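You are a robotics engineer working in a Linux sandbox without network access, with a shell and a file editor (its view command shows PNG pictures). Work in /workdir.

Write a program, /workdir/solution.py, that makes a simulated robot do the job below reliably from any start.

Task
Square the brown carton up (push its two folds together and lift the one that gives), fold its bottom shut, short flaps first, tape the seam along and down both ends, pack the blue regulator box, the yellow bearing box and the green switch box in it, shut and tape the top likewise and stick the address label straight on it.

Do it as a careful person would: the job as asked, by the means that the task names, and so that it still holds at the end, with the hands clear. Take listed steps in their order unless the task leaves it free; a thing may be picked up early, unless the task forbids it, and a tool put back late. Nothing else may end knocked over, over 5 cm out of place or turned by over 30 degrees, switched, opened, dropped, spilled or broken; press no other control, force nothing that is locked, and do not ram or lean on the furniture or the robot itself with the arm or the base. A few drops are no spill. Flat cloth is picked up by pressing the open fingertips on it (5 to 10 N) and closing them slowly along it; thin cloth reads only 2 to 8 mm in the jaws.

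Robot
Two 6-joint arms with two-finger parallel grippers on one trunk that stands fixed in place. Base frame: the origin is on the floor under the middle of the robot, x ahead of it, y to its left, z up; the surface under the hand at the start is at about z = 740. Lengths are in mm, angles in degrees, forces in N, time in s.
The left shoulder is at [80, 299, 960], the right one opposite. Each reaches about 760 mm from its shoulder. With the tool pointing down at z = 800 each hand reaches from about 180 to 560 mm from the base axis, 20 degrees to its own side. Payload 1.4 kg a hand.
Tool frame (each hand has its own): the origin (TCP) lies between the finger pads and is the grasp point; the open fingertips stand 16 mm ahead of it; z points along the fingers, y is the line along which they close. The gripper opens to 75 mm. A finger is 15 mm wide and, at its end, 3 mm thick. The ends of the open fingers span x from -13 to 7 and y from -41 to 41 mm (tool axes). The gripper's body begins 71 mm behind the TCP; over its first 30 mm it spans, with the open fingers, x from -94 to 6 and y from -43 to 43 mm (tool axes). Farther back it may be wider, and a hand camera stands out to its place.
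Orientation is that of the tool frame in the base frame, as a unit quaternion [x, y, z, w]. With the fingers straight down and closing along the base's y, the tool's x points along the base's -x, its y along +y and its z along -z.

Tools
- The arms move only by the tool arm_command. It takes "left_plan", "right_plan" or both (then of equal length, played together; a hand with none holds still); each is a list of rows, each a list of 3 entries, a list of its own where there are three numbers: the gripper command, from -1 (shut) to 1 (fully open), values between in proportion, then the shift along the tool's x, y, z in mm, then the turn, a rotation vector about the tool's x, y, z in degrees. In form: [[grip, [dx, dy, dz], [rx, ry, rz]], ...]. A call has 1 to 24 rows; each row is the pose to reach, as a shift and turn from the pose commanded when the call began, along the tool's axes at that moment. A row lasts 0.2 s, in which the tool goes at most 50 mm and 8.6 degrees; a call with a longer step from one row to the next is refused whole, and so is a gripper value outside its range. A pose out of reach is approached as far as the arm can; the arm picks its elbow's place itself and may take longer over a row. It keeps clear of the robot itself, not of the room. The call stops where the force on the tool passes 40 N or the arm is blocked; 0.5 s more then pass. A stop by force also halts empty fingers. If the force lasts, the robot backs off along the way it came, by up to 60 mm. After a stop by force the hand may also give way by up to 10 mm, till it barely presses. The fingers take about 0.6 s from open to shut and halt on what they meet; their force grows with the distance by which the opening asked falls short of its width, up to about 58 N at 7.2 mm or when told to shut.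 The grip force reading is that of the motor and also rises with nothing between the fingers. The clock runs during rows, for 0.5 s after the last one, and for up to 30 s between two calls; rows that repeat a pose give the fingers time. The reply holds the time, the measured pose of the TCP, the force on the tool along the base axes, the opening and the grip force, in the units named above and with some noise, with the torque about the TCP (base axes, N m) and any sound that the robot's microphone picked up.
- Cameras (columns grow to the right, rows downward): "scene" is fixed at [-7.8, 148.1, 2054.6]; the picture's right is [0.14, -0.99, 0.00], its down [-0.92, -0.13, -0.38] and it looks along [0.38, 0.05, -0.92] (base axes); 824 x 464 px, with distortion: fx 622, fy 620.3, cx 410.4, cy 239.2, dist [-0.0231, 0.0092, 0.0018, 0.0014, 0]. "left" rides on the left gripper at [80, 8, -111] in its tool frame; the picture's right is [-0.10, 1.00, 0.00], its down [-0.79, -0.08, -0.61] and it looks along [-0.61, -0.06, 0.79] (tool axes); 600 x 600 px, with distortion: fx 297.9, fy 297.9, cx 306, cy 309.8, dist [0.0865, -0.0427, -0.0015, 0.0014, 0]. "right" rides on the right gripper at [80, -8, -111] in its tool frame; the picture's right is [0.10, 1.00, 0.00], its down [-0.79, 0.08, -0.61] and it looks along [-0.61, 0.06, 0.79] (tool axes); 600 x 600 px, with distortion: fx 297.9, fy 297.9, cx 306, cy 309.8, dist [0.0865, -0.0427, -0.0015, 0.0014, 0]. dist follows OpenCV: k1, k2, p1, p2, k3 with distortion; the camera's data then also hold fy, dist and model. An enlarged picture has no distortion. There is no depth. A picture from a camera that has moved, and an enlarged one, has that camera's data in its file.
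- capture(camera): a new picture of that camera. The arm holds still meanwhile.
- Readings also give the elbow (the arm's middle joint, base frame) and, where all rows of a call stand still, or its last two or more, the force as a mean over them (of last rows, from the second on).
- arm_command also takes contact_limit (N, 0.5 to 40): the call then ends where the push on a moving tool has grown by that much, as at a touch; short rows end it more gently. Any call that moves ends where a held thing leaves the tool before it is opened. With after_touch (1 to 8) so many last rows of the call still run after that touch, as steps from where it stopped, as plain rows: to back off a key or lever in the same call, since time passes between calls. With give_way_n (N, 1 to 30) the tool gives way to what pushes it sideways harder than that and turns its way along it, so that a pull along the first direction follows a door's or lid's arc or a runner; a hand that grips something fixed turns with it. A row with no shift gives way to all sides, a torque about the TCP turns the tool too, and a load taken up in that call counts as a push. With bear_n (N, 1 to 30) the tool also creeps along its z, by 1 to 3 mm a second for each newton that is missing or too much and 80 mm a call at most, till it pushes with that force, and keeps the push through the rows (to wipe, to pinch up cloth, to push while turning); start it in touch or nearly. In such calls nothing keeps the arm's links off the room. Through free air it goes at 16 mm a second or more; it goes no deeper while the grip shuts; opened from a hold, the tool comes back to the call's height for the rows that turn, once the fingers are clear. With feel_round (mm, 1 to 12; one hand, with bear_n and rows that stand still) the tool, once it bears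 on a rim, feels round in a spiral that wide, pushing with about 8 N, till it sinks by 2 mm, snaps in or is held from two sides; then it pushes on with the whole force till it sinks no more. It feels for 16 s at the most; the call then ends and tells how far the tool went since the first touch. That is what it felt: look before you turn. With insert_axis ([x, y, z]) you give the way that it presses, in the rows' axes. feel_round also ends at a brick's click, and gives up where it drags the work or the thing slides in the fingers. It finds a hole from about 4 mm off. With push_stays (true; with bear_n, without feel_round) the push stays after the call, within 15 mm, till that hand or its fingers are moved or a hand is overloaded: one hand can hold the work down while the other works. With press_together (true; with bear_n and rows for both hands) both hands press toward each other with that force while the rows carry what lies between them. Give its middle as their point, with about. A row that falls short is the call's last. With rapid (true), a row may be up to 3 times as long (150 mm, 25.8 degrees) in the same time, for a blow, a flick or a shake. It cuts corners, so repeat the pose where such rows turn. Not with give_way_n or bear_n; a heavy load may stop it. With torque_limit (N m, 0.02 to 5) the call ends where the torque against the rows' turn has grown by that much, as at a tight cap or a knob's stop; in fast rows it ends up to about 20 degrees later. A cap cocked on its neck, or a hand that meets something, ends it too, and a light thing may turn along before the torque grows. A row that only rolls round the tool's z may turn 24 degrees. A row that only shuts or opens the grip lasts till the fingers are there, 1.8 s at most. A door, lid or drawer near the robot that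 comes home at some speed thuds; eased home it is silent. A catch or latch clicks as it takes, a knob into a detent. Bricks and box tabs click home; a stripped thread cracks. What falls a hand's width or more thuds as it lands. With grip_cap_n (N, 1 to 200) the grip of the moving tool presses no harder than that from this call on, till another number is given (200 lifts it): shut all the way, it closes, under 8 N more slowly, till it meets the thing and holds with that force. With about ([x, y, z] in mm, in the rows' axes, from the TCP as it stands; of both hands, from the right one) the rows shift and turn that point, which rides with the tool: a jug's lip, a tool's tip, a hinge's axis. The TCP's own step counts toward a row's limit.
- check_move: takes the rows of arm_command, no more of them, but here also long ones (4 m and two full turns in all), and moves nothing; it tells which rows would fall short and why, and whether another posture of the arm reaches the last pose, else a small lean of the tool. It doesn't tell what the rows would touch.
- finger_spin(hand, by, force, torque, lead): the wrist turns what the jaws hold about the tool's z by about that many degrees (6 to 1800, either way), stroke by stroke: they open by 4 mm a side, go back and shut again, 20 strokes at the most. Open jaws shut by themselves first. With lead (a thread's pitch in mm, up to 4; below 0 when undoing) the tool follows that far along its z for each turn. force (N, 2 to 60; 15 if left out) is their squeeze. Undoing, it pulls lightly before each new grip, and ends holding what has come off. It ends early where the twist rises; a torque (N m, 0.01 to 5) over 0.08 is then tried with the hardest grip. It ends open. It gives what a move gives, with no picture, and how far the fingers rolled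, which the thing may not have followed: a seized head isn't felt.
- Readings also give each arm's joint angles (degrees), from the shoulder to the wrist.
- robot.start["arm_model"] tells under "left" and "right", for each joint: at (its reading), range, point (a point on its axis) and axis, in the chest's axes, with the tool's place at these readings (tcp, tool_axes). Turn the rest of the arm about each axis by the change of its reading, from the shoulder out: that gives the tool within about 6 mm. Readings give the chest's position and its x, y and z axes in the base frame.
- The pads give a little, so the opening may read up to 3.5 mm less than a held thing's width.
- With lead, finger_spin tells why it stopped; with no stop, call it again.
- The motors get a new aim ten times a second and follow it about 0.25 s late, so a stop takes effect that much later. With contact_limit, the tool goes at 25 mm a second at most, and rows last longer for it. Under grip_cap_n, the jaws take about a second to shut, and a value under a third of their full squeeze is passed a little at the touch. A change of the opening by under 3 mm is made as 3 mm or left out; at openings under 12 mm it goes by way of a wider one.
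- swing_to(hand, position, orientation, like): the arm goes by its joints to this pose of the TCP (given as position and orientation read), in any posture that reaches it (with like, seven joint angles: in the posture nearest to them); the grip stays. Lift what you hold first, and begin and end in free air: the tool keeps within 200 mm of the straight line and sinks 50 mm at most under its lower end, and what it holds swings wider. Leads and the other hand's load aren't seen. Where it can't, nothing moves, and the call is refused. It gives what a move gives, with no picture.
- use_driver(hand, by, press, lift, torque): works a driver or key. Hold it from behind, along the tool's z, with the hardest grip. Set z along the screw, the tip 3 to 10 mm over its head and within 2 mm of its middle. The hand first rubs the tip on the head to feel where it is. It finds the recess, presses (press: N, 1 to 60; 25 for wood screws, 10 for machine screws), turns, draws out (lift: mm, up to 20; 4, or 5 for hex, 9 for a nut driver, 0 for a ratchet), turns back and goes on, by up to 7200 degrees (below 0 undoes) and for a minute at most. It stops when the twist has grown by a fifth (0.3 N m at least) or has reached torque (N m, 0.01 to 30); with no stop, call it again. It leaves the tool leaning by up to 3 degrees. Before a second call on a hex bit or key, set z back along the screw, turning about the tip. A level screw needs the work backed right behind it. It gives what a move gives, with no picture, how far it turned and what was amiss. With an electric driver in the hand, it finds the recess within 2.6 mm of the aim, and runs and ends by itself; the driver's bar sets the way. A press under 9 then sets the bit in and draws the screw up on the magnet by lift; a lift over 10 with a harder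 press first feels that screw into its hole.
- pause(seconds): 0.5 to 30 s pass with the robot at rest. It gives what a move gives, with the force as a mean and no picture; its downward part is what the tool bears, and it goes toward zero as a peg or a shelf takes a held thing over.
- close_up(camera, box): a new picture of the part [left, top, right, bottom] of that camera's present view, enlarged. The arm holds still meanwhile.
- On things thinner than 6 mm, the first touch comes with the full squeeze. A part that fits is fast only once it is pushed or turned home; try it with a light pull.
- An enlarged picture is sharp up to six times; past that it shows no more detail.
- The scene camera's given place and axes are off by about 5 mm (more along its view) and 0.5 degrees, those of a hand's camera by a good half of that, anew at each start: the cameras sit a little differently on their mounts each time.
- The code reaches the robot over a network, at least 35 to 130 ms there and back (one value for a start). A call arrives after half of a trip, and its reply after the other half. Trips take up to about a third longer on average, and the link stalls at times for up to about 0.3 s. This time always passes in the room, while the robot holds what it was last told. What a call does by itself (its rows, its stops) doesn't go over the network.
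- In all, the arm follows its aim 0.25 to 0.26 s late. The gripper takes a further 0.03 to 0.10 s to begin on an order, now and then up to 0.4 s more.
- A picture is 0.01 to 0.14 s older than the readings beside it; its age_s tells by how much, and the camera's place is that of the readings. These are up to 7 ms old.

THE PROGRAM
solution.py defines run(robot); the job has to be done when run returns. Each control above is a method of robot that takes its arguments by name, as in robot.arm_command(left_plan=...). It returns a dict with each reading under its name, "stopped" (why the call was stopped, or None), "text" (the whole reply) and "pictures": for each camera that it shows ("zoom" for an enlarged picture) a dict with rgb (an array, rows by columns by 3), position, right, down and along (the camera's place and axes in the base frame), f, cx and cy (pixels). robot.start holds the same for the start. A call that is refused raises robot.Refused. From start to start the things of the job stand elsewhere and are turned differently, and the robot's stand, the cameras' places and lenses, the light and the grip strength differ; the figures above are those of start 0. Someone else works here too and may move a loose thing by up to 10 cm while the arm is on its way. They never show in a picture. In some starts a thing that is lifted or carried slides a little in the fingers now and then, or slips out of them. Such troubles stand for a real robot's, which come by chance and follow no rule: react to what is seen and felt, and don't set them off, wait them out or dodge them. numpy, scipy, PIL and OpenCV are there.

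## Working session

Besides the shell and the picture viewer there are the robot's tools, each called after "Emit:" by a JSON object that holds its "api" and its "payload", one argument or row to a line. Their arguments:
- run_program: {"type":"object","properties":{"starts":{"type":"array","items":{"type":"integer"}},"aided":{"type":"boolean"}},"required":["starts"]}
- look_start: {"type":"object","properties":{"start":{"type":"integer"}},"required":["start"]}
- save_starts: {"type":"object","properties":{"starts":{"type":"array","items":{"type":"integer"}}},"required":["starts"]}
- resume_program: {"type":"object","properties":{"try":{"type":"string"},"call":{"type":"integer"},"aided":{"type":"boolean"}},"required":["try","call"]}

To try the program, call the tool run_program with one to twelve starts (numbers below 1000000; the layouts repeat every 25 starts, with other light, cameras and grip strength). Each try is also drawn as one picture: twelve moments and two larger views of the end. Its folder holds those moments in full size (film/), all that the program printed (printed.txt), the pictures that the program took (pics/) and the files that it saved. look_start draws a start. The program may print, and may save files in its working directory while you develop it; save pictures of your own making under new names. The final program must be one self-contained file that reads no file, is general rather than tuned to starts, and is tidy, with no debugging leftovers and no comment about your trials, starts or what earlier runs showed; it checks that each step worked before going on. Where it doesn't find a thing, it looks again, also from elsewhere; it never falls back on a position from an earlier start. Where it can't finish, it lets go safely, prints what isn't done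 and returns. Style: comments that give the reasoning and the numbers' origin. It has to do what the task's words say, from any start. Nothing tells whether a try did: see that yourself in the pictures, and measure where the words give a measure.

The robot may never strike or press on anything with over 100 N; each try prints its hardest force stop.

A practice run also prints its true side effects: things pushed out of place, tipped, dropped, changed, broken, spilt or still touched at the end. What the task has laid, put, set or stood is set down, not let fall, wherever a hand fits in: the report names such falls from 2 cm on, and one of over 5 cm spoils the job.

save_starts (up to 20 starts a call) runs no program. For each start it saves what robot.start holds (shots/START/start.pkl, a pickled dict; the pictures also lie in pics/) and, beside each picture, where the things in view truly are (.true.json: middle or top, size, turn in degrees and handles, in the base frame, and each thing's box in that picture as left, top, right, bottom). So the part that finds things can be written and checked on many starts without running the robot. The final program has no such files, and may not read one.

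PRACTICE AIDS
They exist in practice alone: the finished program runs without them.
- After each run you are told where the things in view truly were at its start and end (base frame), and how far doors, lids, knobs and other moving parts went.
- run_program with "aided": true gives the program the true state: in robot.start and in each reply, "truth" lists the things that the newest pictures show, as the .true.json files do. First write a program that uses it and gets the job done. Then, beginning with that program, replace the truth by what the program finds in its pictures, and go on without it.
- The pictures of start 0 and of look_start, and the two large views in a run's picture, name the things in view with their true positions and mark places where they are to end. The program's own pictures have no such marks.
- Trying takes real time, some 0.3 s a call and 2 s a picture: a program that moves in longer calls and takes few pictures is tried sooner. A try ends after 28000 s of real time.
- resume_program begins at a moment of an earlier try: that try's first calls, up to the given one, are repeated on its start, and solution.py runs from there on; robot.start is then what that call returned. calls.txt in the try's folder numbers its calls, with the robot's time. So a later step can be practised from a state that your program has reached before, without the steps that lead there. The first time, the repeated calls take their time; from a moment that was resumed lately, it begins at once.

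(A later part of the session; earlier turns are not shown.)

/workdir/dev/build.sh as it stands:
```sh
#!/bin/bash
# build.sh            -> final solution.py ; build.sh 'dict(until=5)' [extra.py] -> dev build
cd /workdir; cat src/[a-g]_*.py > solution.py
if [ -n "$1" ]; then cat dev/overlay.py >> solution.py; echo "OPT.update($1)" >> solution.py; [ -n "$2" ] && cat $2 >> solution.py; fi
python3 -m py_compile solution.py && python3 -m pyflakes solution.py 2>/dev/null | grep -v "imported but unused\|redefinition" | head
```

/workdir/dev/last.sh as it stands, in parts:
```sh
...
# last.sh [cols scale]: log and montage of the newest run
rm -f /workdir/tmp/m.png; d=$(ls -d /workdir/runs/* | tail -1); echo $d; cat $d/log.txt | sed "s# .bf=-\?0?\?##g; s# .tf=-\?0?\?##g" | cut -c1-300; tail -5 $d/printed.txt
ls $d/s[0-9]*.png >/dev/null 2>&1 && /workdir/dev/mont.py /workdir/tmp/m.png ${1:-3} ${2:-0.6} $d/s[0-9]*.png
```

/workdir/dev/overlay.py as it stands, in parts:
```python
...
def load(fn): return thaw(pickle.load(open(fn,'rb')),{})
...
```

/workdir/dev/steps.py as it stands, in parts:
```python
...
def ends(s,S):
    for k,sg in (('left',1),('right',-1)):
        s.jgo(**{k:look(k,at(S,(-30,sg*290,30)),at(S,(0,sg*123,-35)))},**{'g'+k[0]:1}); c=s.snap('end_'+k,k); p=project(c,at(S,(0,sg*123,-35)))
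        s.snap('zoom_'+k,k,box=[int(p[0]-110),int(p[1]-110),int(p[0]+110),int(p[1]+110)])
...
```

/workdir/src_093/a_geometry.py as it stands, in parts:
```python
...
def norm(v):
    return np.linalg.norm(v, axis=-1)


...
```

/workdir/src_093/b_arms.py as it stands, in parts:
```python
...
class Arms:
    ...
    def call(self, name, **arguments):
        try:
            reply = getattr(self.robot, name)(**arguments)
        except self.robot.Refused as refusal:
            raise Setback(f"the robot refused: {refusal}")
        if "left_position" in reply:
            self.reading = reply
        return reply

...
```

View /workdir/runs/090_start113/film.png

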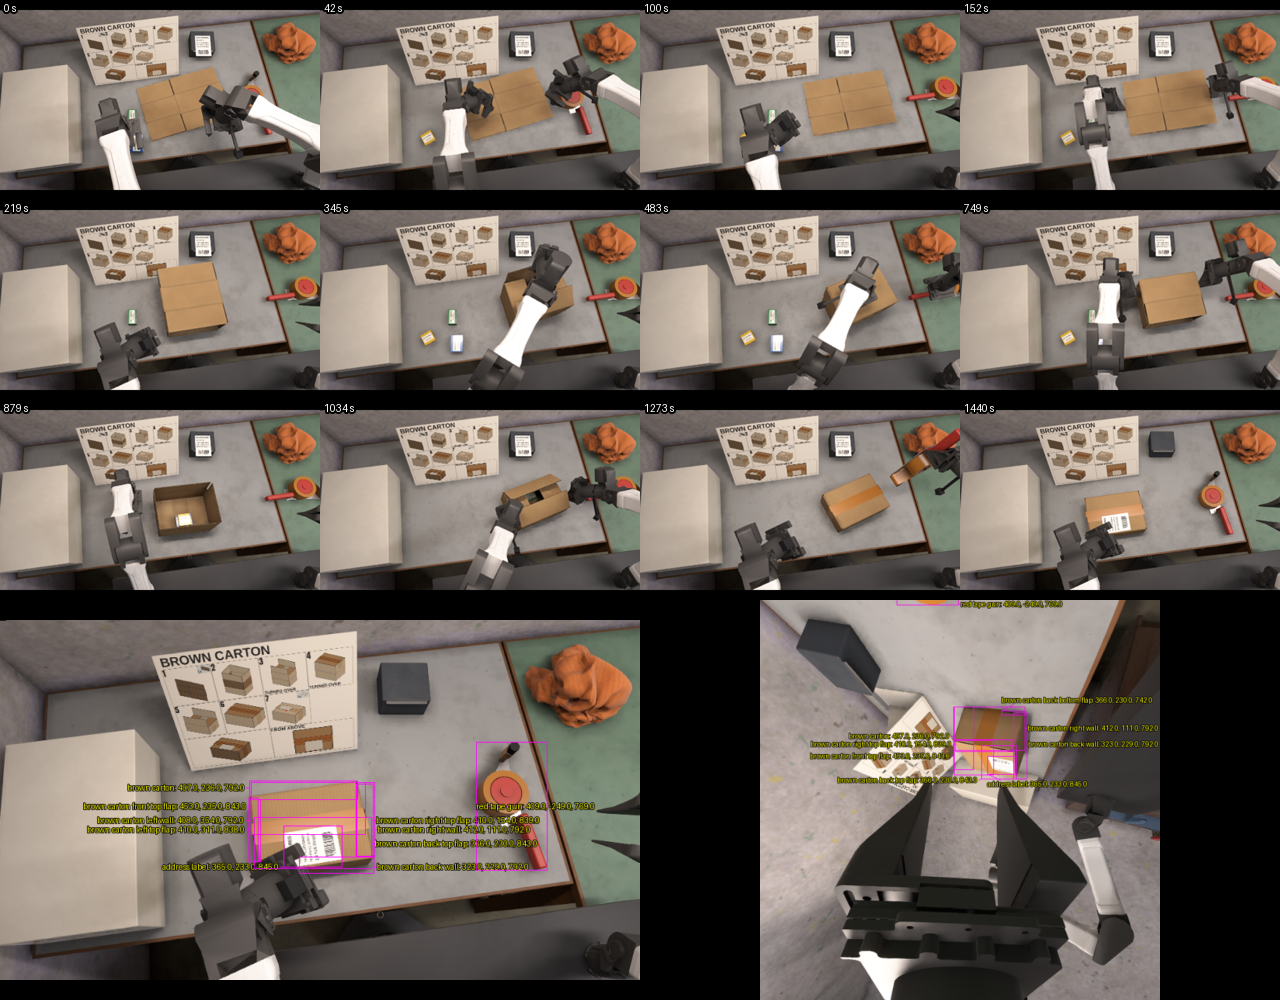

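```bash
cd /workdir; cat > dev/ends.py <<'E'
# ends.py RUNPREFIX : per start, the right end, the top and the left end of the carton at the last rest looks
import cv2,numpy as np,glob,sys,json
def proj(j,P):
    R=np.column_stack([j[k] for k in('right','down','along')]); l=(P-np.array(j['position']))@R; x,y=l[...,0]/l[...,2],l[...,1]/l[...,2]
    k1,k2,p1,p2,k3=j.get('dist',[0]*5); r=x*x+y*y; k=1+r*(k1+r*(k2+r*k3))
    return np.stack([(x*k)*j['f']+j['cx'],(y*k)*j.get('fy',j['f'])+j['cy']],-1)
def crop(f,pt,h,w=260):
    j=json.load(open(f[:-4]+'.json')); c=proj(j,np.array(pt,float)); d=np.linalg.norm(np.array(pt)-j['position']); r=h*j['f']/d
    M=np.array([[2*r/w,0,c[0]-r],[0,2*r/w,c[1]-r]]); return cv2.warpAffine(cv2.imread(f),M,(w,w),flags=cv2.INTER_CUBIC|cv2.WARP_INVERSE_MAP)
rows=[]
for d in sorted(glob.glob(f'/workdir/runs/{sys.argv[1]}_start*')):
    fs=sorted(glob.glob(d+'/pics/*.png'),key=lambda f:int(f.split('/')[-1].split('_')[0])); N=[f.split('/')[-1][:-4].split('_')[1] for f in fs]
    T=[i for i in range(len(fs)-2) if N[i:i+3]==['zoom','left','right']]
    if len(fs)<150: continue
    i=T[-2] if len(T)>1 else T[-1]
    row=[crop(fs[i+2],(405,150,800),130),crop(fs[i],(405,230,845),150),crop(fs[i+1],(405,300,830),190)]
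    cv2.putText(row[0],d.split('start')[1],(4,20),0,.7,(0,0,255),2); rows.append(np.hstack(row))
while len(rows)%2: rows.append(np.zeros_like(rows[0]))
cv2.imwrite('/workdir/tmp/m.png',np.vstack([np.hstack(rows[i:i+2]) for i in range(0,len(rows),2)]))
E
python3 dev/ends.py 090
```

```text
(no output)
```

View /workdir/tmp/m.png

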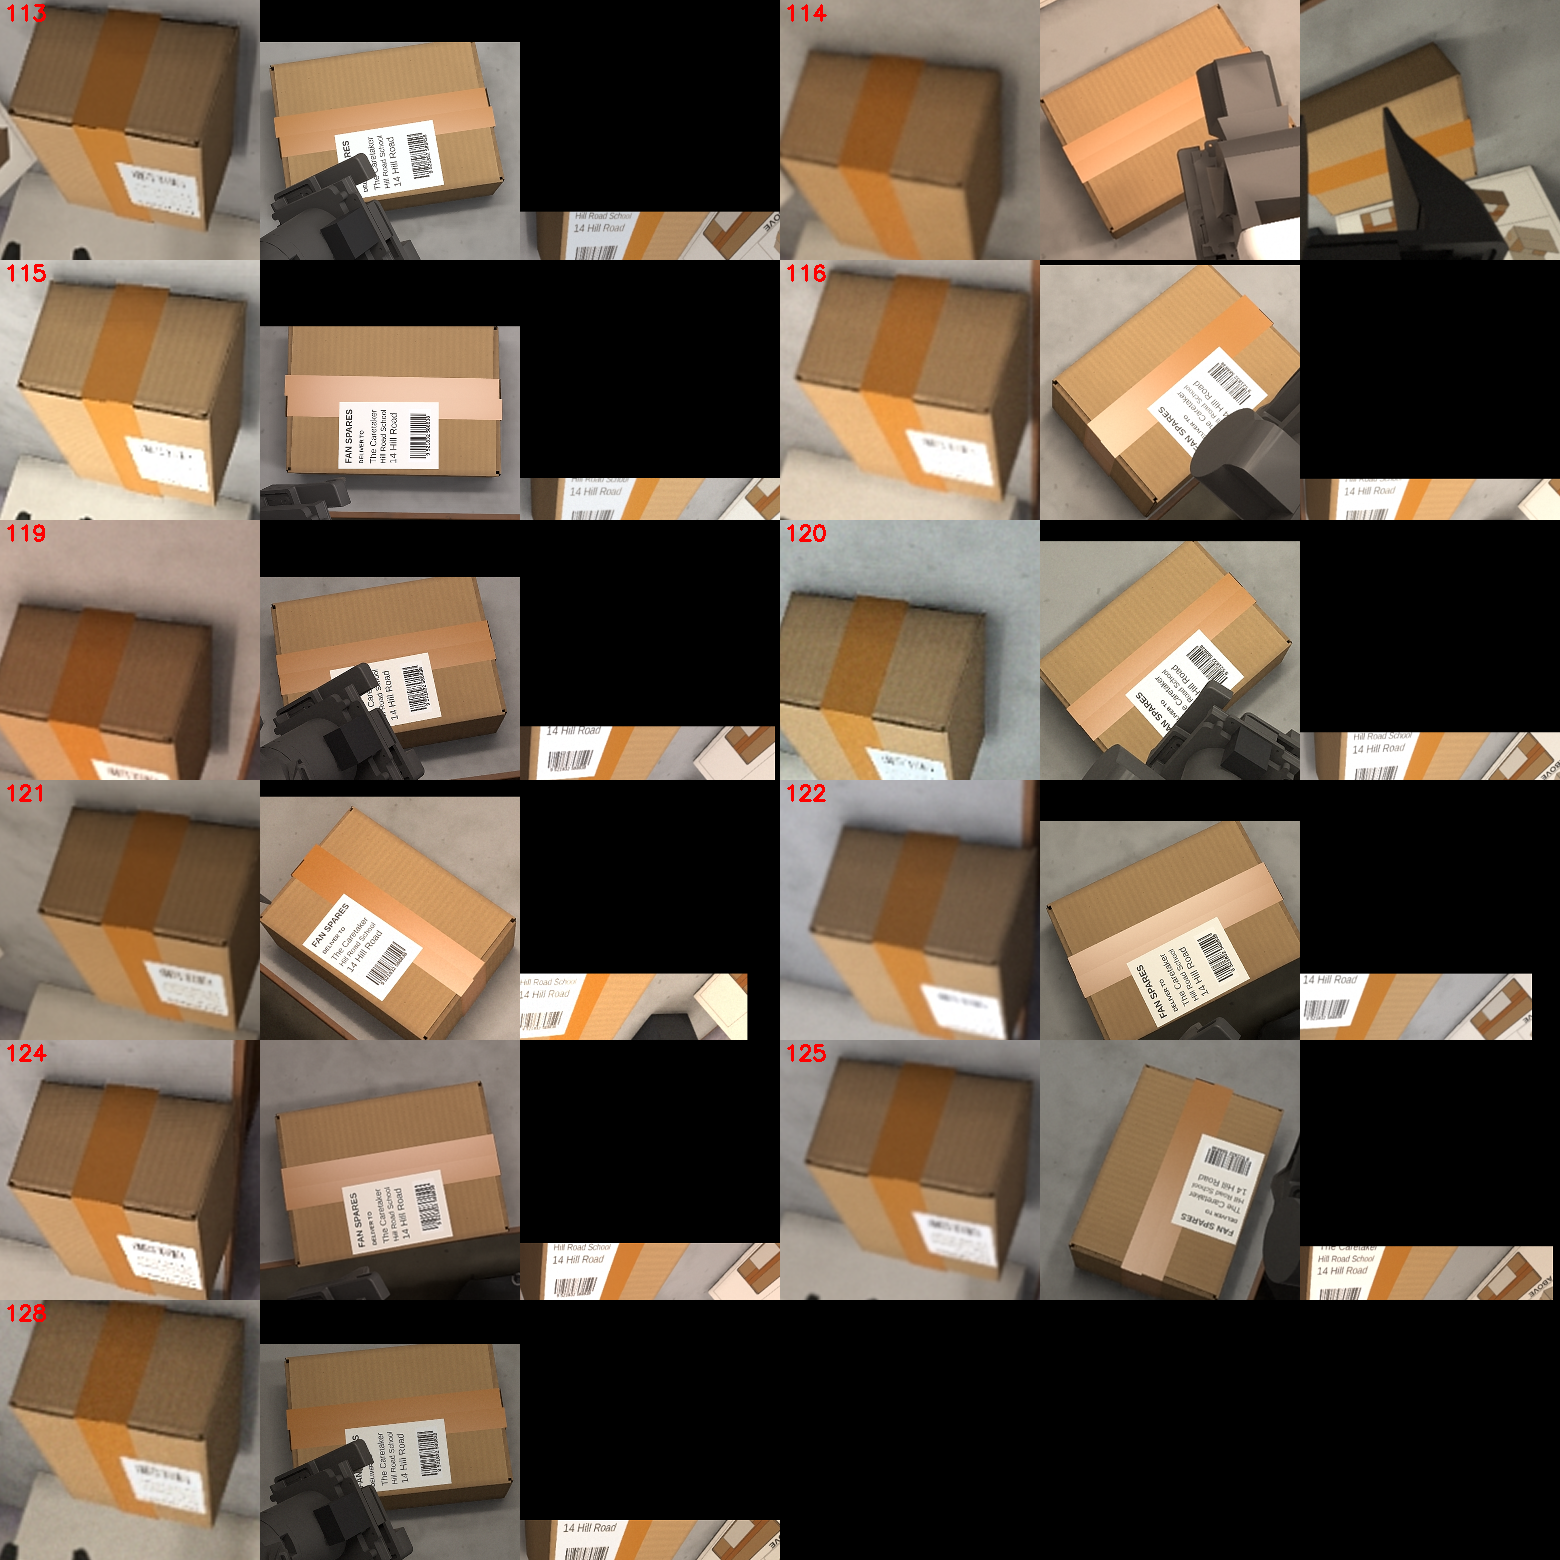

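```bash
cd /workdir; dev/build.sh; grep -c OVERLAY solution.py; grep -n "open(\|pickle\|truth" solution.py | head
```

```text
0
```

Emit:
{"api": "run_program", "payload": {
  "starts": [129,130,131,132,133,134,135,136,137,138,139,140]
}}

```text
start 129: the program ran to its end; ended at 1389 s after 820 calls; force stops 0; side effects: none; picture: runs/093_start129/film.png
truly, at the start (base frame, mm): brown carton middle [405.0, 175.0, 742.0], turned -90.0 degrees; blue regulator box middle [514.0, 395.0, 760.0], turned -141.0 degrees; brown carton inside top [360.0, 175.0, 828.0], turned -90.0 degrees; yellow bearing box middle [368.0, 415.0, 755.0], turned -110.0 degrees; green switch box middle [628.0, 382.0, 757.0], turned -116.0 degrees; address label middle [640.0, -60.0, 815.0], turned -90.0 degrees; brown carton back bottom flap middle [311.0, 5.0, 752.0], turned to 0.0 degrees (shut 90.0, open 0.0); brown carton back wall middle [405.0, 5.0, 752.0], turned to 178.0 degrees (shut 90.0, open 0.0); brown carton front bottom flap middle [311.0, 175.0, 742.0], turned to 0.0 degrees (shut 90.0, open 0.0); boxed table fan middle [455.0, 725.0, 820.0], turned -90.0 degrees; brown carton left bottom flap middle [315.0, 210.0, 749.0], turned to 0.0 degrees (shut 90.0, open 0.0); brown carton back top flap middle [499.0, 5.0, 752.0], turned to 0.0 degrees (shut 90.0, open 0.0); brown carton left wall middle [405.0, 210.0, 749.0], turned to 2.0 degrees (shut 90.0, open 0.0); brown carton front top flap middle [499.0, 175.0, 742.0], turned to 0.0 degrees (shut 90.0, open 0.0); red tape gun middle [449.0, -246.0, 769.0], turned 10.0 degrees; brown carton left top flap middle [495.0, 210.0, 749.0], turned to 0.0 degrees (shut 90.0, open 0.0)
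truly, at the end (base frame, mm): brown carton middle [492.0, 238.0, 792.0], turned -87.0 degrees; address label middle [360.0, 227.0, 845.0], turned 4.0 degrees; brown carton back top flap middle [362.0, 230.0, 843.0], turned to 90.3 degrees (shut 90.0, open 0.0); brown carton left top flap middle [402.0, 311.0, 837.0], turned to 92.3 degrees (shut 90.0, open 0.0); brown carton back wall middle [319.0, 228.0, 792.0], turned to 90.3 degrees (shut 90.0, open 0.0); brown carton front top flap middle [449.0, 235.0, 843.0], turned to 90.4 degrees (shut 90.0, open 0.0); brown carton right top flap middle [410.0, 154.0, 838.0], turned to 91.3 degrees (shut 90.0, open 0.0); brown carton left wall middle [399.0, 354.0, 792.0], turned to 89.7 degrees (shut 90.0, open 0.0); red tape gun middle [445.0, -249.0, 769.0], turned 10.0 degrees; brown carton right wall middle [412.0, 111.0, 792.0], turned to 89.7 degrees (shut 90.0, open 0.0)
truly, parts that move: brown carton back bottom flap turns from 90 (shut) to 0 (open) degrees: 0 at the start, -13 to 90.5 on the way, 90 at the end; brown carton back wall turns from 90 (shut) to 0 (open) degrees: 178 at the start, 45 to 178 on the way, 90.3 at the end; brown carton front bottom flap turns from 90 (shut) to 0 (open) degrees: 0 at the start, 0 to 90.5 on the way, 90 at the end; brown carton left bottom flap turns from 90 (shut) to 0 (open) degrees: 0 at the start, 0 to 153.4 on the way, 89.7 at the end; brown carton back top flap turns from 90 (shut) to 0 (open) degrees: 0 at the start, -0.8 to 90.5 on the way, 90.3 at the end; brown carton left wall turns from 90 (shut) to 0 (open) degrees: 2 at the start, 2 to 135 on the way, 89.7 at the end; brown carton front top flap turns from 90 (shut) to 0 (open) degrees: 0 at the start, -0.5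 to 90.6 on the way, 90.4 at the end; brown carton left top flap turns from 90 (shut) to 0 (open) degrees: 0 at the start, -0.4 to 153.1 on the way, 92.3 at the end
pack: the arm stopped: stopped in row 2 (left hand): the held thing left the tool; the commanded pose is now the measured one
the yellow bearing box has slipped out of the fingers

start 130: the program ran to its end; ended at 714 s after 410 calls; force stops 0; side effects: none; picture: runs/093_start130/film.png
truly, at the start (base frame, mm): brown carton middle [405.0, 175.0, 742.0], turned -90.0 degrees; blue regulator box middle [516.0, 361.0, 760.0], turned 102.0 degrees; brown carton inside top [360.0, 175.0, 828.0], turned -90.0 degrees; yellow bearing box middle [360.0, 398.0, 755.0], turned 15.0 degrees; green switch box middle [626.0, 281.0, 757.0], turned -158.0 degrees; address label middle [640.0, -60.0, 815.0], turned -90.0 degrees; brown carton back bottom flap middle [311.0, 5.0, 752.0], turned to 0.0 degrees (shut 90.0, open 0.0); brown carton back wall middle [405.0, 5.0, 752.0], turned to 178.0 degrees (shut 90.0, open 0.0); brown carton left bottom flap middle [315.0, 210.0, 749.0], turned to 0.0 degrees (shut 90.0, open 0.0); brown carton left wall middle [405.0, 210.0, 749.0], turned to 2.0 degrees (shut 90.0, open 0.0); brown carton front bottom flap middle [311.0, 175.0, 742.0], turned to 0.0 degrees (shut 90.0, open 0.0); brown carton left top flap middle [495.0, 210.0, 749.0], turned to 0.0 degrees (shut 90.0, open 0.0); brown carton back top flap middle [499.0, 5.0, 752.0], turned to 0.0 degrees (shut 90.0, open 0.0); brown carton front top flap middle [499.0, 175.0, 742.0], turned to 0.0 degrees (shut 90.0, open 0.0); red tape gun middle [449.0, -246.0, 769.0], turned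 10.0 degrees; boxed table fan middle [455.0, 725.0, 820.0], turned -90.0 degrees
truly, at the end (base frame, mm): brown carton middle [353.0, -73.0, 876.0], turned -74.0 degrees; blue regulator box middle [516.0, 361.0, 760.0], turned 102.0 degrees; brown carton inside top [436.0, -49.0, 921.0], turned -74.0 degrees; yellow bearing box middle [360.0, 398.0, 755.0], turned 15.0 degrees; green switch box middle [626.0, 281.0, 757.0], turned -158.0 degrees; address label middle [640.0, -60.0, 815.0], turned -90.0 degrees; brown carton right bottom flap middle [460.0, -126.0, 923.0], turned to 90.5 degrees (shut 90.0, open 0.0); brown carton left wall middle [404.0, 66.0, 876.0], turned to 88.5 degrees (shut 90.0, open 0.0); brown carton right wall middle [471.0, -168.0, 876.0], turned to 88.5 degrees (shut 90.0, open 0.0); brown carton left bottom flap middle [414.0, 24.0, 922.0], turned to 91.9 degrees (shut 90.0, open 0.0); brown carton front bottom flap middle [386.0, -63.0, 953.0], turned to 53.4 degrees (shut 90.0, open 0.0); brown carton back bottom flap middle [488.0, -39.0, 953.0], turned to 53.4 degrees (shut 90.0, open 0.0); brown carton left top flap middle [404.0, 66.0, 787.0], turned to 0.0 degrees (shut 90.0, open 0.0); red tape gun middle [561.0, -404.0, 789.0], turned 103.0 degrees; brown carton back wall middle [521.0, -29.0, 876.0], turned to 91.5 degrees (shut 90.0, open 0.0); brown carton front top flap middle [353.0, -73.0, 783.0], turned to 0.7 degrees (shut 90.0, open 0.0)
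truly, parts that move: brown carton back bottom flap turns from 90 (shut) to 0 (open) degrees: 0 at the start, -13 to 90.3 on the way, 53.4 at the end; brown carton back wall turns from 90 (shut) to 0 (open) degrees: 178 at the start, 45 to 178 on the way, 91.5 at the end; brown carton left bottom flap turns from 90 (shut) to 0 (open) degrees: 0 at the start, 0 to 152.6 on the way, 91.9 at the end; brown carton left wall turns from 90 (shut) to 0 (open) degrees: 2 at the start, 2 to 135 on the way, 88.5 at the end; brown carton front bottom flap turns from 90 (shut) to 0 (open) degrees: 0 at the start, -1.4 to 90.4 on the way, 53.4 at the end; brown carton left top flap turns from 90 (shut) to 0 (open) degrees: 0 at the start, 0 to 0 on the way, 0 at the end; brown carton back top flap turns from 90 (shut) to 0 (open) degrees: 0 at the start, -0.8 to 2.7 on the way, 1.2 at the end; brown carton front top flap turns from 90 (shut) to 0 (open) degrees: 0 at the start, 0 to 7 on the way, 0.7 at the end
tape: the arm stopped: stopped in row 4 (right hand): the held thing left the tool; the commanded pose is now the measured one
the tape gun has slipped out of the fingers
move_gun: the tape gun is not to be seen
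move_gun: the tape gun is not to be seen
move_gun: the tape gun is not to be seen
move_gun: the tape gun is not to be seen
move_gun: the tape gun is not to be seen
move_gun: the tape gun is not to be seen
move_gun: the tape gun is not to be seen
Stopped at move_gun. Not done: tape its bottom, pack the boxes, fold its top shut, tape its top, stick the label on, put the tape gun back.

start 131: the program ran to its end; ended at 1396 s after 817 calls; force stops 0; side effects: none; picture: runs/093_start131/film.png
truly, at the start (base frame, mm): brown carton middle [358.0, 185.0, 742.0], turned -64.0 degrees; blue regulator box middle [288.0, 390.0, 760.0], turned -113.0 degrees; brown carton inside top [318.0, 165.0, 828.0], turned -64.0 degrees; yellow bearing box middle [583.0, 482.0, 755.0], turned -114.0 degrees; green switch box middle [434.0, 479.0, 757.0], turned -179.0 degrees; address label middle [673.0, -89.0, 815.0], turned -97.0 degrees; brown carton back bottom flap middle [348.0, -9.0, 752.0], turned to 0.0 degrees (shut 90.0, open 0.0); brown carton front bottom flap middle [273.0, 143.0, 742.0], turned to 0.0 degrees (shut 90.0, open 0.0); brown carton left bottom flap middle [261.0, 176.0, 749.0], turned to 0.0 degrees (shut 90.0, open 0.0); brown carton back wall middle [433.0, 32.0, 752.0], turned to 178.0 degrees (shut 90.0, open 0.0); brown carton left wall middle [342.0, 216.0, 749.0], turned to 2.0 degrees (shut 90.0, open 0.0); brown carton left top flap middle [423.0, 256.0, 749.0], turned to 0.0 degrees (shut 90.0, open 0.0); brown carton back top flap middle [517.0, 74.0, 752.0], turned to 0.0 degrees (shut 90.0, open 0.0); brown carton front top flap middle [442.0, 226.0, 742.0], turned to 0.0 degrees (shut 90.0, open 0.0); red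 tape gun middle [447.0, -203.0, 769.0], turned 15.0 degrees; boxed table fan middle [455.0, 725.0, 820.0], turned -90.0 degrees
truly, at the end (base frame, mm): brown carton middle [489.0, 226.0, 792.0], turned -90.0 degrees; address label middle [360.0, 223.0, 845.0], turned 1.0 degrees; brown carton back top flap middle [359.0, 223.0, 843.0], turned to 90.2 degrees (shut 90.0, open 0.0); brown carton left top flap middle [403.0, 303.0, 838.0], turned to 91.9 degrees (shut 90.0, open 0.0); brown carton back wall middle [316.0, 223.0, 792.0], turned to 91.0 degrees (shut 90.0, open 0.0); brown carton front top flap middle [446.0, 226.0, 843.0], turned to 90.3 degrees (shut 90.0, open 0.0); brown carton right top flap middle [402.0, 146.0, 839.0], turned to 90.5 degrees (shut 90.0, open 0.0); brown carton left wall middle [402.0, 346.0, 792.0], turned to 89.0 degrees (shut 90.0, open 0.0); brown carton back bottom flap middle [359.0, 223.0, 742.0], turned to 90.0 degrees (shut 90.0, open 0.0); brown carton right wall middle [402.0, 102.0, 792.0], turned to 89.0 degrees (shut 90.0, open 0.0); red tape gun middle [446.0, -205.0, 769.0], turned 16.0 degrees
truly, parts that move: brown carton back bottom flap turns from 90 (shut) to 0 (open) degrees: 0 at the start, -12.1 to 90.4 on the way, 90 at the end; brown carton front bottom flap turns from 90 (shut) to 0 (open) degrees: 0 at the start, -1.1 to 90.4 on the way, 90 at the end; brown carton left bottom flap turns from 90 (shut) to 0 (open) degrees: 0 at the start, 0 to 153.4 on the way, 89.7 at the end; brown carton back wall turns from 90 (shut) to 0 (open) degrees: 178 at the start, 45 to 178 on the way, 91 at the end; brown carton left wall turns from 90 (shut) to 0 (open) degrees: 2 at the start, 2 to 135 on the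 way, 89 at the end; brown carton left top flap turns from 90 (shut) to 0 (open) degrees: 0 at the start, -2.4 to 152.7 on the way, 91.9 at the end; brown carton back top flap turns from 90 (shut) to 0 (open) degrees: 0 at the start, -1.7 to 90.4 on the way, 90.2 at the end; brown carton front top flap turns from 90 (shut) to 0 (open) degrees: 0 at the start, 0 to 90.4 on the way, 90.3 at the end
pack: the blue regulator box has been moved

start 132: the program ran to its end; ended at 673 s after 370 calls; force stops 0; side effects: none; picture: runs/093_start132/film.png
truly, at the start (base frame, mm): brown carton middle [505.0, 225.0, 742.0], turned -90.0 degrees; blue regulator box middle [384.0, 498.0, 760.0], turned 164.0 degrees; brown carton inside top [460.0, 225.0, 828.0], turned -90.0 degrees; yellow bearing box middle [699.0, 312.0, 755.0], turned -110.0 degrees; green switch box middle [715.0, 176.0, 757.0], turned -180.0 degrees; address label middle [740.0, -10.0, 815.0], turned -90.0 degrees; brown carton back bottom flap middle [411.0, 55.0, 752.0], turned to 0.0 degrees (shut 90.0, open 0.0); brown carton right bottom flap middle [415.0, 20.0, 745.0], turned to -0.0 degrees (shut 90.0, open 0.0); brown carton left bottom flap middle [415.0, 260.0, 749.0], turned to 0.0 degrees (shut 90.0, open 0.0); brown carton front bottom flap middle [411.0, 225.0, 742.0], turned to 0.0 degrees (shut 90.0, open 0.0); brown carton left wall middle [505.0, 260.0, 749.0], turned to 2.0 degrees (shut 90.0, open 0.0); brown carton back wall middle [505.0, 55.0, 752.0], turned to 178.0 degrees (shut 90.0, open 0.0); brown carton left top flap middle [595.0, 260.0, 749.0], turned to 0.0 degrees (shut 90.0, open 0.0); brown carton front top flap middle [599.0,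 225.0, 742.0], turned to 0.0 degrees (shut 90.0, open 0.0); brown carton back top flap middle [599.0, 55.0, 752.0], turned to 0.0 degrees (shut 90.0, open 0.0); red tape gun middle [549.0, -196.0, 769.0], turned 10.0 degrees
truly, at the end (base frame, mm): brown carton middle [511.0, -20.0, 876.0], turned 108.0 degrees; blue regulator box middle [384.0, 498.0, 760.0], turned 164.0 degrees; brown carton inside top [428.0, -47.0, 921.0], turned 108.0 degrees; yellow bearing box middle [699.0, 312.0, 755.0], turned -110.0 degrees; green switch box middle [715.0, 176.0, 757.0], turned -180.0 degrees; address label middle [740.0, -10.0, 815.0], turned -90.0 degrees; red tape gun middle [622.0, -549.0, 775.0], turned -161.0 degrees; brown carton right wall middle [390.0, 70.0, 876.0], turned to 89.0 degrees (shut 90.0, open 0.0); orange work shirt middle [807.0, -464.0, 776.0], its own corners (two of the hem, then the upper outer ends) [[814.0, -554.0, 744.0], [787.0, -448.0, 741.0], [937.0, -532.0, 754.0], [745.0, -530.0, 741.0]], the middle of its top edge [834.0, -347.0, 744.0], 12% lying open; brown carton right bottom flap middle [403.0, 29.0, 922.0], turned to 91.3 degrees (shut 90.0, open 0.0); brown carton right top flap middle [390.0, 70.0, 787.0], turned to -0.0 degrees (shut 90.0, open 0.0); brown carton back bottom flap middle [386.0, -58.0, 927.0], turned to 90.1 degrees (shut 90.0, open 0.0); brown carton front bottom flap middle [470.0, -33.0, 927.0], turned to 90.4 degrees (shut 90.0, open 0.0); brown carton back wall middle [345.0, -71.0, 876.0], turned to 91.0 degrees (shut 90.0, open 0.0); brown carton back top flap middle [345.0, -71.0, 783.0], turned to 0.6 degrees (shut 90.0, open 0.0); brown carton left bottom flap middle [453.0, -120.0, 921.0], turned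 to 92.3 degrees (shut 90.0, open 0.0)
truly, parts that move: brown carton back bottom flap turns from 90 (shut) to 0 (open) degrees: 0 at the start, -13.2 to 90.4 on the way, 90.1 at the end; brown carton right bottom flap turns from 90 (shut) to 0 (open) degrees: -0 at the start, -0 to 150.4 on the way, 91.3 at the end; brown carton left bottom flap turns from 90 (shut) to 0 (open) degrees: 0 at the start, 0 to 152.1 on the way, 92.3 at the end; brown carton front bottom flap turns from 90 (shut) to 0 (open) degrees: 0 at the start, -0.2 to 90.4 on the way, 90.4 at the end; brown carton left wall turns from 90 (shut) to 0 (open) degrees: 2 at the start, 2 to 135 on the way, 89 at the end; brown carton back wall turns from 90 (shut) to 0 (open) degrees: 178 at the start, 45 to 178 on the way, 91 at the end; brown carton left top flap turns from 90 (shut) to 0 (open) degrees: 0 at the start, 0 to 0 on the way, 0 at the end; brown carton front top flap turns from 90 (shut) to 0 (open) degrees: 0 at the start, 0 to 8.6 on the way, 0.9 at the end
tape: the arm stopped: stopped in row 12 (right hand): the held thing left the tool; the commanded pose is now the measured one
the tape gun has slipped out of the fingers
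right_gun: the tape gun has been moved
right_gun: the tape gun has been moved
right_gun: the tape gun has been moved
right_gun: the tape gun has been moved
right_gun: the tape gun has been moved
right_gun: the tape gun has been moved
right_gun: the tape gun has been moved
Stopped at right_gun. Not done: tape its bottom, pack the boxes, fold its top shut, tape its top, stick the label on, put the tape gun back.

start 133: the program ran to its end; ended at 1534 s after 857 calls; force stops 0; side effects: none; picture: runs/093_start133/film.png
truly, at the start (base frame, mm): brown carton middle [505.0, 175.0, 742.0], turned -90.0 degrees; blue regulator box middle [488.0, 485.0, 760.0], turned -70.0 degrees; brown carton inside top [460.0, 175.0, 828.0], turned -90.0 degrees; yellow bearing box middle [688.0, 211.0, 755.0], turned -159.0 degrees; green switch box middle [622.0, 488.0, 757.0], turned 67.0 degrees; address label middle [740.0, -60.0, 815.0], turned -90.0 degrees; brown carton back bottom flap middle [411.0, 5.0, 752.0], turned to 0.0 degrees (shut 90.0, open 0.0); brown carton right bottom flap middle [415.0, -30.0, 745.0], turned to -0.0 degrees (shut 90.0, open 0.0); brown carton front bottom flap middle [411.0, 175.0, 742.0], turned to 0.0 degrees (shut 90.0, open 0.0); brown carton back wall middle [505.0, 5.0, 752.0], turned to 178.0 degrees (shut 90.0, open 0.0); brown carton left bottom flap middle [415.0, 210.0, 749.0], turned to 0.0 degrees (shut 90.0, open 0.0); dustpan middle [-40.0, 660.0, 832.0], turned 90.0 degrees; brown carton left wall middle [505.0, 210.0, 749.0], turned to 2.0 degrees (shut 90.0, open 0.0); boxed table fan middle [555.0, 725.0, 820.0], turned -90.0 degrees; brown carton back top flap middle [599.0, 5.0, 752.0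], turned to 0.0 degrees (shut 90.0, open 0.0); brown carton front top flap middle [599.0, 175.0, 742.0], turned to 0.0 degrees (shut 90.0, open 0.0)
truly, at the end (base frame, mm): brown carton middle [500.0, 228.0, 792.0], turned -89.0 degrees; address label middle [366.0, 226.0, 845.0], turned 3.0 degrees; brown carton back top flap middle [369.0, 225.0, 843.0], turned to 90.3 degrees (shut 90.0, open 0.0); brown carton left top flap middle [412.0, 305.0, 837.0], turned to 92.3 degrees (shut 90.0, open 0.0); brown carton back wall middle [326.0, 224.0, 792.0], turned to 90.3 degrees (shut 90.0, open 0.0); brown carton front top flap middle [457.0, 227.0, 843.0], turned to 90.3 degrees (shut 90.0, open 0.0); brown carton right top flap middle [414.0, 148.0, 839.0], turned to 90.6 degrees (shut 90.0, open 0.0); brown carton left wall middle [411.0, 348.0, 792.0], turned to 89.7 degrees (shut 90.0, open 0.0); brown carton right wall middle [415.0, 104.0, 792.0], turned to 89.7 degrees (shut 90.0, open 0.0); red tape gun middle [546.0, -251.0, 769.0], turned 10.0 degrees
truly, parts that move: brown carton back bottom flap turns from 90 (shut) to 0 (open) degrees: 0 at the start, -13.5 to 90.5 on the way, 90 at the end; brown carton right bottom flap turns from 90 (shut) to 0 (open) degrees: -0 at the start, -0 to 150 on the way, 89.7 at the end; brown carton front bottom flap turns from 90 (shut) to 0 (open) degrees: 0 at the start, -1.4 to 90.5 on the way, 90 at the end; brown carton back wall turns from 90 (shut) to 0 (open) degrees: 178 at the start, 45 to 178 on the way, 90.3 at the end; brown carton left bottom flap turns from 90 (shut) to 0 (open) degrees: 0 at the start, 0 to 152.8 on the way, 89.7 at the end; brown carton left wall turns from 90 (shut) to 0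 (open) degrees: 2 at the start, 2 to 135 on the way, 89.7 at the end; brown carton back top flap turns from 90 (shut) to 0 (open) degrees: 0 at the start, -1.5 to 90.5 on the way, 90.3 at the end; brown carton front top flap turns from 90 (shut) to 0 (open) degrees: 0 at the start, -0.5 to 90.5 on the way, 90.3 at the end

start 134: the program ran to its end; ended at 1459 s after 821 calls; force stops 0; side effects: none; picture: runs/093_start134/film.png
truly, at the start (base frame, mm): brown carton middle [405.0, 175.0, 742.0], turned -90.0 degrees; blue regulator box middle [307.0, 490.0, 760.0], turned 72.0 degrees; brown carton inside top [360.0, 175.0, 828.0], turned -90.0 degrees; yellow bearing box middle [430.0, 336.0, 755.0], turned 29.0 degrees; green switch box middle [608.0, 316.0, 757.0], turned 107.0 degrees; address label middle [640.0, -60.0, 815.0], turned -90.0 degrees; brown carton back bottom flap middle [311.0, 5.0, 752.0], turned to 0.0 degrees (shut 90.0, open 0.0); brown carton back wall middle [405.0, 5.0, 752.0], turned to 178.0 degrees (shut 90.0, open 0.0); brown carton front bottom flap middle [311.0, 175.0, 742.0], turned to 0.0 degrees (shut 90.0, open 0.0); brown carton left bottom flap middle [315.0, 210.0, 749.0], turned to 0.0 degrees (shut 90.0, open 0.0); brown carton back top flap middle [499.0, 5.0, 752.0], turned to 0.0 degrees (shut 90.0, open 0.0); brown carton left wall middle [405.0, 210.0, 749.0], turned to 2.0 degrees (shut 90.0, open 0.0); brown carton left top flap middle [495.0, 210.0, 749.0], turned to 0.0 degrees (shut 90.0, open 0.0); brown carton front top flap middle [499.0, 175.0, 742.0], turned to 0.0 degrees (shut 90.0, open 0.0); red tape gun middle [449.0, -246.0, 769.0], turned 10.0 degrees; boxed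 table fan middle [455.0, 725.0, 820.0], turned -90.0 degrees
truly, at the end (base frame, mm): brown carton middle [480.0, 225.0, 792.0], turned -90.0 degrees; address label middle [350.0, 221.0, 845.0], turned 1.0 degrees; brown carton back top flap middle [350.0, 224.0, 843.0], turned to 90.3 degrees (shut 90.0, open 0.0); brown carton left top flap middle [393.0, 303.0, 838.0], turned to 92.1 degrees (shut 90.0, open 0.0); brown carton back wall middle [307.0, 223.0, 792.0], turned to 90.3 degrees (shut 90.0, open 0.0); brown carton front top flap middle [437.0, 225.0, 843.0], turned to 90.3 degrees (shut 90.0, open 0.0); brown carton right top flap middle [394.0, 145.0, 838.0], turned to 90.9 degrees (shut 90.0, open 0.0); brown carton left wall middle [393.0, 346.0, 792.0], turned to 89.7 degrees (shut 90.0, open 0.0); brown carton right wall middle [394.0, 102.0, 792.0], turned to 89.7 degrees (shut 90.0, open 0.0); red tape gun middle [457.0, -247.0, 769.0], turned 10.0 degrees
truly, parts that move: brown carton back bottom flap turns from 90 (shut) to 0 (open) degrees: 0 at the start, -12.6 to 90.5 on the way, 90 at the end; brown carton back wall turns from 90 (shut) to 0 (open) degrees: 178 at the start, 45 to 178 on the way, 90.3 at the end; brown carton front bottom flap turns from 90 (shut) to 0 (open) degrees: 0 at the start, 0 to 90.5 on the way, 90 at the end; brown carton left bottom flap turns from 90 (shut) to 0 (open) degrees: 0 at the start, 0 to 153.1 on the way, 89.7 at the end; brown carton back top flap turns from 90 (shut) to 0 (open) degrees: 0 at the start, -1.5 to 90.5 on the way, 90.3 at the end; brown carton left wall turns from 90 (shut) to 0 (open) degrees: 2 at the start, 2 to 135 on the way, 89.7 at the end; brown carton left top flap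 turns from 90 (shut) to 0 (open) degrees: 0 at the start, -1.5 to 152.5 on the way, 92.1 at the end; brown carton front top flap turns from 90 (shut) to 0 (open) degrees: 0 at the start, -0.4 to 90.5 on the way, 90.3 at the end
pack: the blue regulator box has been moved

start 135: the program ran to its end; ended at 1445 s after 818 calls; force stops 0; side effects: none; picture: runs/093_start135/film.png
truly, at the start (base frame, mm): brown carton middle [455.0, 225.0, 742.0], turned -90.0 degrees; blue regulator box middle [449.0, 550.0, 760.0], turned 69.0 degrees; brown carton inside top [410.0, 225.0, 828.0], turned -90.0 degrees; yellow bearing box middle [328.0, 417.0, 755.0], turned -65.0 degrees; green switch box middle [583.0, 416.0, 757.0], turned 159.0 degrees; address label middle [690.0, -10.0, 815.0], turned -90.0 degrees; brown carton back bottom flap middle [361.0, 55.0, 752.0], turned to 0.0 degrees (shut 90.0, open 0.0); brown carton back wall middle [455.0, 55.0, 752.0], turned to 178.0 degrees (shut 90.0, open 0.0); brown carton left bottom flap middle [365.0, 260.0, 749.0], turned to 0.0 degrees (shut 90.0, open 0.0); brown carton front bottom flap middle [361.0, 225.0, 742.0], turned to 0.0 degrees (shut 90.0, open 0.0); brown carton left wall middle [455.0, 260.0, 749.0], turned to 2.0 degrees (shut 90.0, open 0.0); brown carton back top flap middle [549.0, 55.0, 752.0], turned to 0.0 degrees (shut 90.0, open 0.0); brown carton left top flap middle [545.0, 260.0, 749.0], turned to 0.0 degrees (shut 90.0, open 0.0); red tape gun middle [499.0, -196.0, 769.0], turned 10.0 degrees; brown carton front top flap middle [549.0, 225.0, 742.0], turned to 0.0 degrees (shut 90.0, open 0.0); boxed table fan middle [505.0, 775.0, 820.0], turned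 -90.0 degrees
truly, at the end (base frame, mm): brown carton middle [498.0, 223.0, 792.0], turned -90.0 degrees; address label middle [367.0, 219.0, 845.0], turned 1.0 degrees; brown carton back top flap middle [368.0, 222.0, 843.0], turned to 90.3 degrees (shut 90.0, open 0.0); brown carton left top flap middle [411.0, 301.0, 837.0], turned to 92.4 degrees (shut 90.0, open 0.0); brown carton back wall middle [324.0, 222.0, 792.0], turned to 90.1 degrees (shut 90.0, open 0.0); brown carton front top flap middle [455.0, 223.0, 843.0], turned to 90.3 degrees (shut 90.0, open 0.0); brown carton right top flap middle [412.0, 144.0, 838.0], turned to 91.0 degrees (shut 90.0, open 0.0); brown carton left wall middle [411.0, 344.0, 792.0], turned to 89.9 degrees (shut 90.0, open 0.0); brown carton right wall middle [412.0, 101.0, 792.0], turned to 89.9 degrees (shut 90.0, open 0.0); red tape gun middle [497.0, -198.0, 769.0], turned 11.0 degrees
truly, parts that move: brown carton back bottom flap turns from 90 (shut) to 0 (open) degrees: 0 at the start, -12.9 to 90.5 on the way, 90 at the end; brown carton back wall turns from 90 (shut) to 0 (open) degrees: 178 at the start, 45 to 178 on the way, 90.1 at the end; brown carton left bottom flap turns from 90 (shut) to 0 (open) degrees: 0 at the start, 0 to 153.3 on the way, 89.7 at the end; brown carton front bottom flap turns from 90 (shut) to 0 (open) degrees: 0 at the start, -1.3 to 90.5 on the way, 90 at the end; brown carton left wall turns from 90 (shut) to 0 (open) degrees: 2 at the start, 2 to 135 on the way, 89.9 at the end; brown carton back top flap turns from 90 (shut) to 0 (open) degrees: 0 at the start, -1.7 to 90.5 on the way, 90.3 at the end; brown carton left top flap turns from 90 (shut) to 0 (open) degrees: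 0 at the start, 0 to 153.1 on the way, 92.4 at the end; brown carton front top flap turns from 90 (shut) to 0 (open) degrees: 0 at the start, -0.4 to 90.5 on the way, 90.3 at the end

start 136: the program ran to its end; ended at 1451 s after 811 calls; force stops 0; side effects: none; picture: runs/093_start136/film.png
truly, at the start (base frame, mm): brown carton middle [449.0, 218.0, 742.0], turned -73.0 degrees; blue regulator box middle [662.0, 454.0, 760.0], turned 147.0 degrees; brown carton inside top [406.0, 206.0, 828.0], turned -73.0 degrees; yellow bearing box middle [572.0, 426.0, 755.0], turned 93.0 degrees; green switch box middle [678.0, 338.0, 757.0], turned 36.0 degrees; address label middle [737.0, -73.0, 815.0], turned -65.0 degrees; brown carton left bottom flap middle [353.0, 226.0, 749.0], turned to 0.0 degrees (shut 90.0, open 0.0); brown carton front bottom flap middle [359.0, 192.0, 742.0], turned to 0.0 degrees (shut 90.0, open 0.0); brown carton left wall middle [439.0, 252.0, 749.0], turned to 2.0 degrees (shut 90.0, open 0.0); brown carton back bottom flap middle [407.0, 29.0, 752.0], turned to 0.0 degrees (shut 90.0, open 0.0); brown carton right bottom flap middle [421.0, -4.0, 745.0], turned to -0.0 degrees (shut 90.0, open 0.0); brown carton left top flap middle [525.0, 278.0, 749.0], turned to 0.0 degrees (shut 90.0, open 0.0); brown carton back wall middle [497.0, 55.0, 752.0], turned to 178.0 degrees (shut 90.0, open 0.0); brown carton front top flap middle [539.0, 245.0, 742.0], turned to 0.0 degrees (shut 90.0, open 0.0); brown carton back top flap middle [587.0, 82.0, 752.0], turned to 0.0 degrees (shut 90.0, open 0.0); red tape gun middle [504.0, -223.0, 769.0], turned 8.0 degrees
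truly, at the end (base frame, mm): brown carton middle [496.0, 227.0, 792.0], turned -89.0 degrees; address label middle [363.0, 223.0, 845.0], turned 4.0 degrees; brown carton back top flap middle [365.0, 223.0, 843.0], turned to 90.2 degrees (shut 90.0, open 0.0); brown carton left top flap middle [409.0, 303.0, 837.0], turned to 92.4 degrees (shut 90.0, open 0.0); brown carton back wall middle [322.0, 223.0, 792.0], turned to 90.8 degrees (shut 90.0, open 0.0); brown carton front top flap middle [453.0, 226.0, 843.0], turned to 90.3 degrees (shut 90.0, open 0.0); brown carton right top flap middle [410.0, 146.0, 839.0], turned to 90.6 degrees (shut 90.0, open 0.0); brown carton left wall middle [407.0, 347.0, 792.0], turned to 89.2 degrees (shut 90.0, open 0.0); brown carton right wall middle [410.0, 103.0, 792.0], turned to 89.2 degrees (shut 90.0, open 0.0); red tape gun middle [501.0, -227.0, 769.0], turned 8.0 degrees
truly, parts that move: brown carton left bottom flap turns from 90 (shut) to 0 (open) degrees: 0 at the start, -0.1 to 153.3 on the way, 89.7 at the end; brown carton front bottom flap turns from 90 (shut) to 0 (open) degrees: 0 at the start, 0 to 90.4 on the way, 90 at the end; brown carton left wall turns from 90 (shut) to 0 (open) degrees: 2 at the start, 2 to 135 on the way, 89.2 at the end; brown carton back bottom flap turns from 90 (shut) to 0 (open) degrees: 0 at the start, -13.8 to 90.4 on the way, 90 at the end; brown carton right bottom flap turns from 90 (shut) to 0 (open) degrees: -0 at the start, -0 to 150.3 on the way, 89.7 at the end; brown carton left top flap turns from 90 (shut) to 0 (open) degrees: 0 at the start, -0.6 to 153.3 on the way, 92.4 at the end; brown carton back wall turns from 90 (shut) to 0 (open) degrees: 178 at the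 start, 45 to 178 on the way, 90.8 at the end; brown carton front top flap turns from 90 (shut) to 0 (open) degrees: 0 at the start, -0.2 to 90.4 on the way, 90.3 at the end

start 137: the program ran to its end; ended at 1500 s after 841 calls; force stops 0; side effects: none; picture: runs/093_start137/film.png
truly, at the start (base frame, mm): blue regulator box middle [617.0, 525.0, 760.0], turned 84.0 degrees; brown carton inside top [451.0, 337.0, 828.0], turned -117.0 degrees; yellow bearing box middle [675.0, 432.0, 755.0], turned 85.0 degrees; green switch box middle [410.0, 519.0, 757.0], turned 2.0 degrees; address label middle [725.0, -22.0, 815.0], turned -92.0 degrees; brown carton right bottom flap middle [318.0, 174.0, 745.0], turned to -0.0 degrees (shut 90.0, open 0.0); brown carton right wall middle [398.0, 133.0, 745.0], turned to 2.0 degrees (shut 90.0, open 0.0); brown carton left bottom flap middle [426.0, 388.0, 749.0], turned to 0.0 degrees (shut 90.0, open 0.0); brown carton front bottom flap middle [407.0, 359.0, 742.0], turned to 0.0 degrees (shut 90.0, open 0.0); brown carton back bottom flap middle [331.0, 207.0, 752.0], turned to 0.0 degrees (shut 90.0, open 0.0); brown carton back wall middle [414.0, 165.0, 752.0], turned to 178.0 degrees (shut 90.0, open 0.0); brown carton right top flap middle [479.0, 93.0, 745.0], turned to -0.0 degrees (shut 90.0, open 0.0); brown carton back top flap middle [498.0, 122.0, 752.0], turned to 0.0 degrees (shut 90.0, open 0.0); brown carton left wall middle [507.0, 348.0, 749.0], turned to 2.0 degrees (shut 90.0, open 0.0); red tape gun middle [499.0, -168.0, 769.0], turned 21.0 degrees; brown carton left top flap middle [587.0, 307.0, 749.0], turned to 0.0 degrees (shut 90.0, open 0.0)
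truly, at the end (base frame, mm): brown carton middle [503.0, 230.0, 792.0], turned -89.0 degrees; address label middle [373.0, 227.0, 845.0], turned 2.0 degrees; brown carton back top flap middle [372.0, 224.0, 843.0], turned to 90.2 degrees (shut 90.0, open 0.0); brown carton left top flap middle [416.0, 305.0, 838.0], turned to 91.9 degrees (shut 90.0, open 0.0); brown carton back wall middle [329.0, 223.0, 792.0], turned to 91.6 degrees (shut 90.0, open 0.0); brown carton front top flap middle [460.0, 229.0, 843.0], turned to 90.3 degrees (shut 90.0, open 0.0); brown carton right top flap middle [416.0, 148.0, 839.0], turned to 90.2 degrees (shut 90.0, open 0.0); brown carton left wall middle [415.0, 348.0, 792.0], turned to 88.4 degrees (shut 90.0, open 0.0); brown carton back bottom flap middle [372.0, 224.0, 742.0], turned to 90.0 degrees (shut 90.0, open 0.0); brown carton right wall middle [417.0, 105.0, 792.0], turned to 88.4 degrees (shut 90.0, open 0.0); red tape gun middle [494.0, -171.0, 769.0], turned 21.0 degrees
truly, parts that move: brown carton right bottom flap turns from 90 (shut) to 0 (open) degrees: -0 at the start, -0 to 149.7 on the way, 89.7 at the end; brown carton right wall turns from 90 (shut) to 0 (open) degrees: 2 at the start, 2 to 135 on the way, 88.4 at the end; brown carton left bottom flap turns from 90 (shut) to 0 (open) degrees: 0 at the start, 0 to 153.1 on the way, 89.7 at the end; brown carton front bottom flap turns from 90 (shut) to 0 (open) degrees: 0 at the start, -1.4 to 90.4 on the way, 90 at the end; brown carton back bottom flap turns from 90 (shut) to 0 (open) degrees: 0 at the start, -13.2 to 90.4 on the way, 90 at the end; brown carton back wall turns from 90 (shut) to 0 (open) degrees: 178 at the start, 45 to 178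 on the way, 91.6 at the end; brown carton right top flap turns from 90 (shut) to 0 (open) degrees: -0 at the start, -0 to 149.5 on the way, 90.2 at the end; brown carton back top flap turns from 90 (shut) to 0 (open) degrees: 0 at the start, -1.8 to 90.4 on the way, 90.2 at the end
pack: the arm stopped: stopped in row 2 (left hand): the held thing left the tool; the commanded pose is now the measured one
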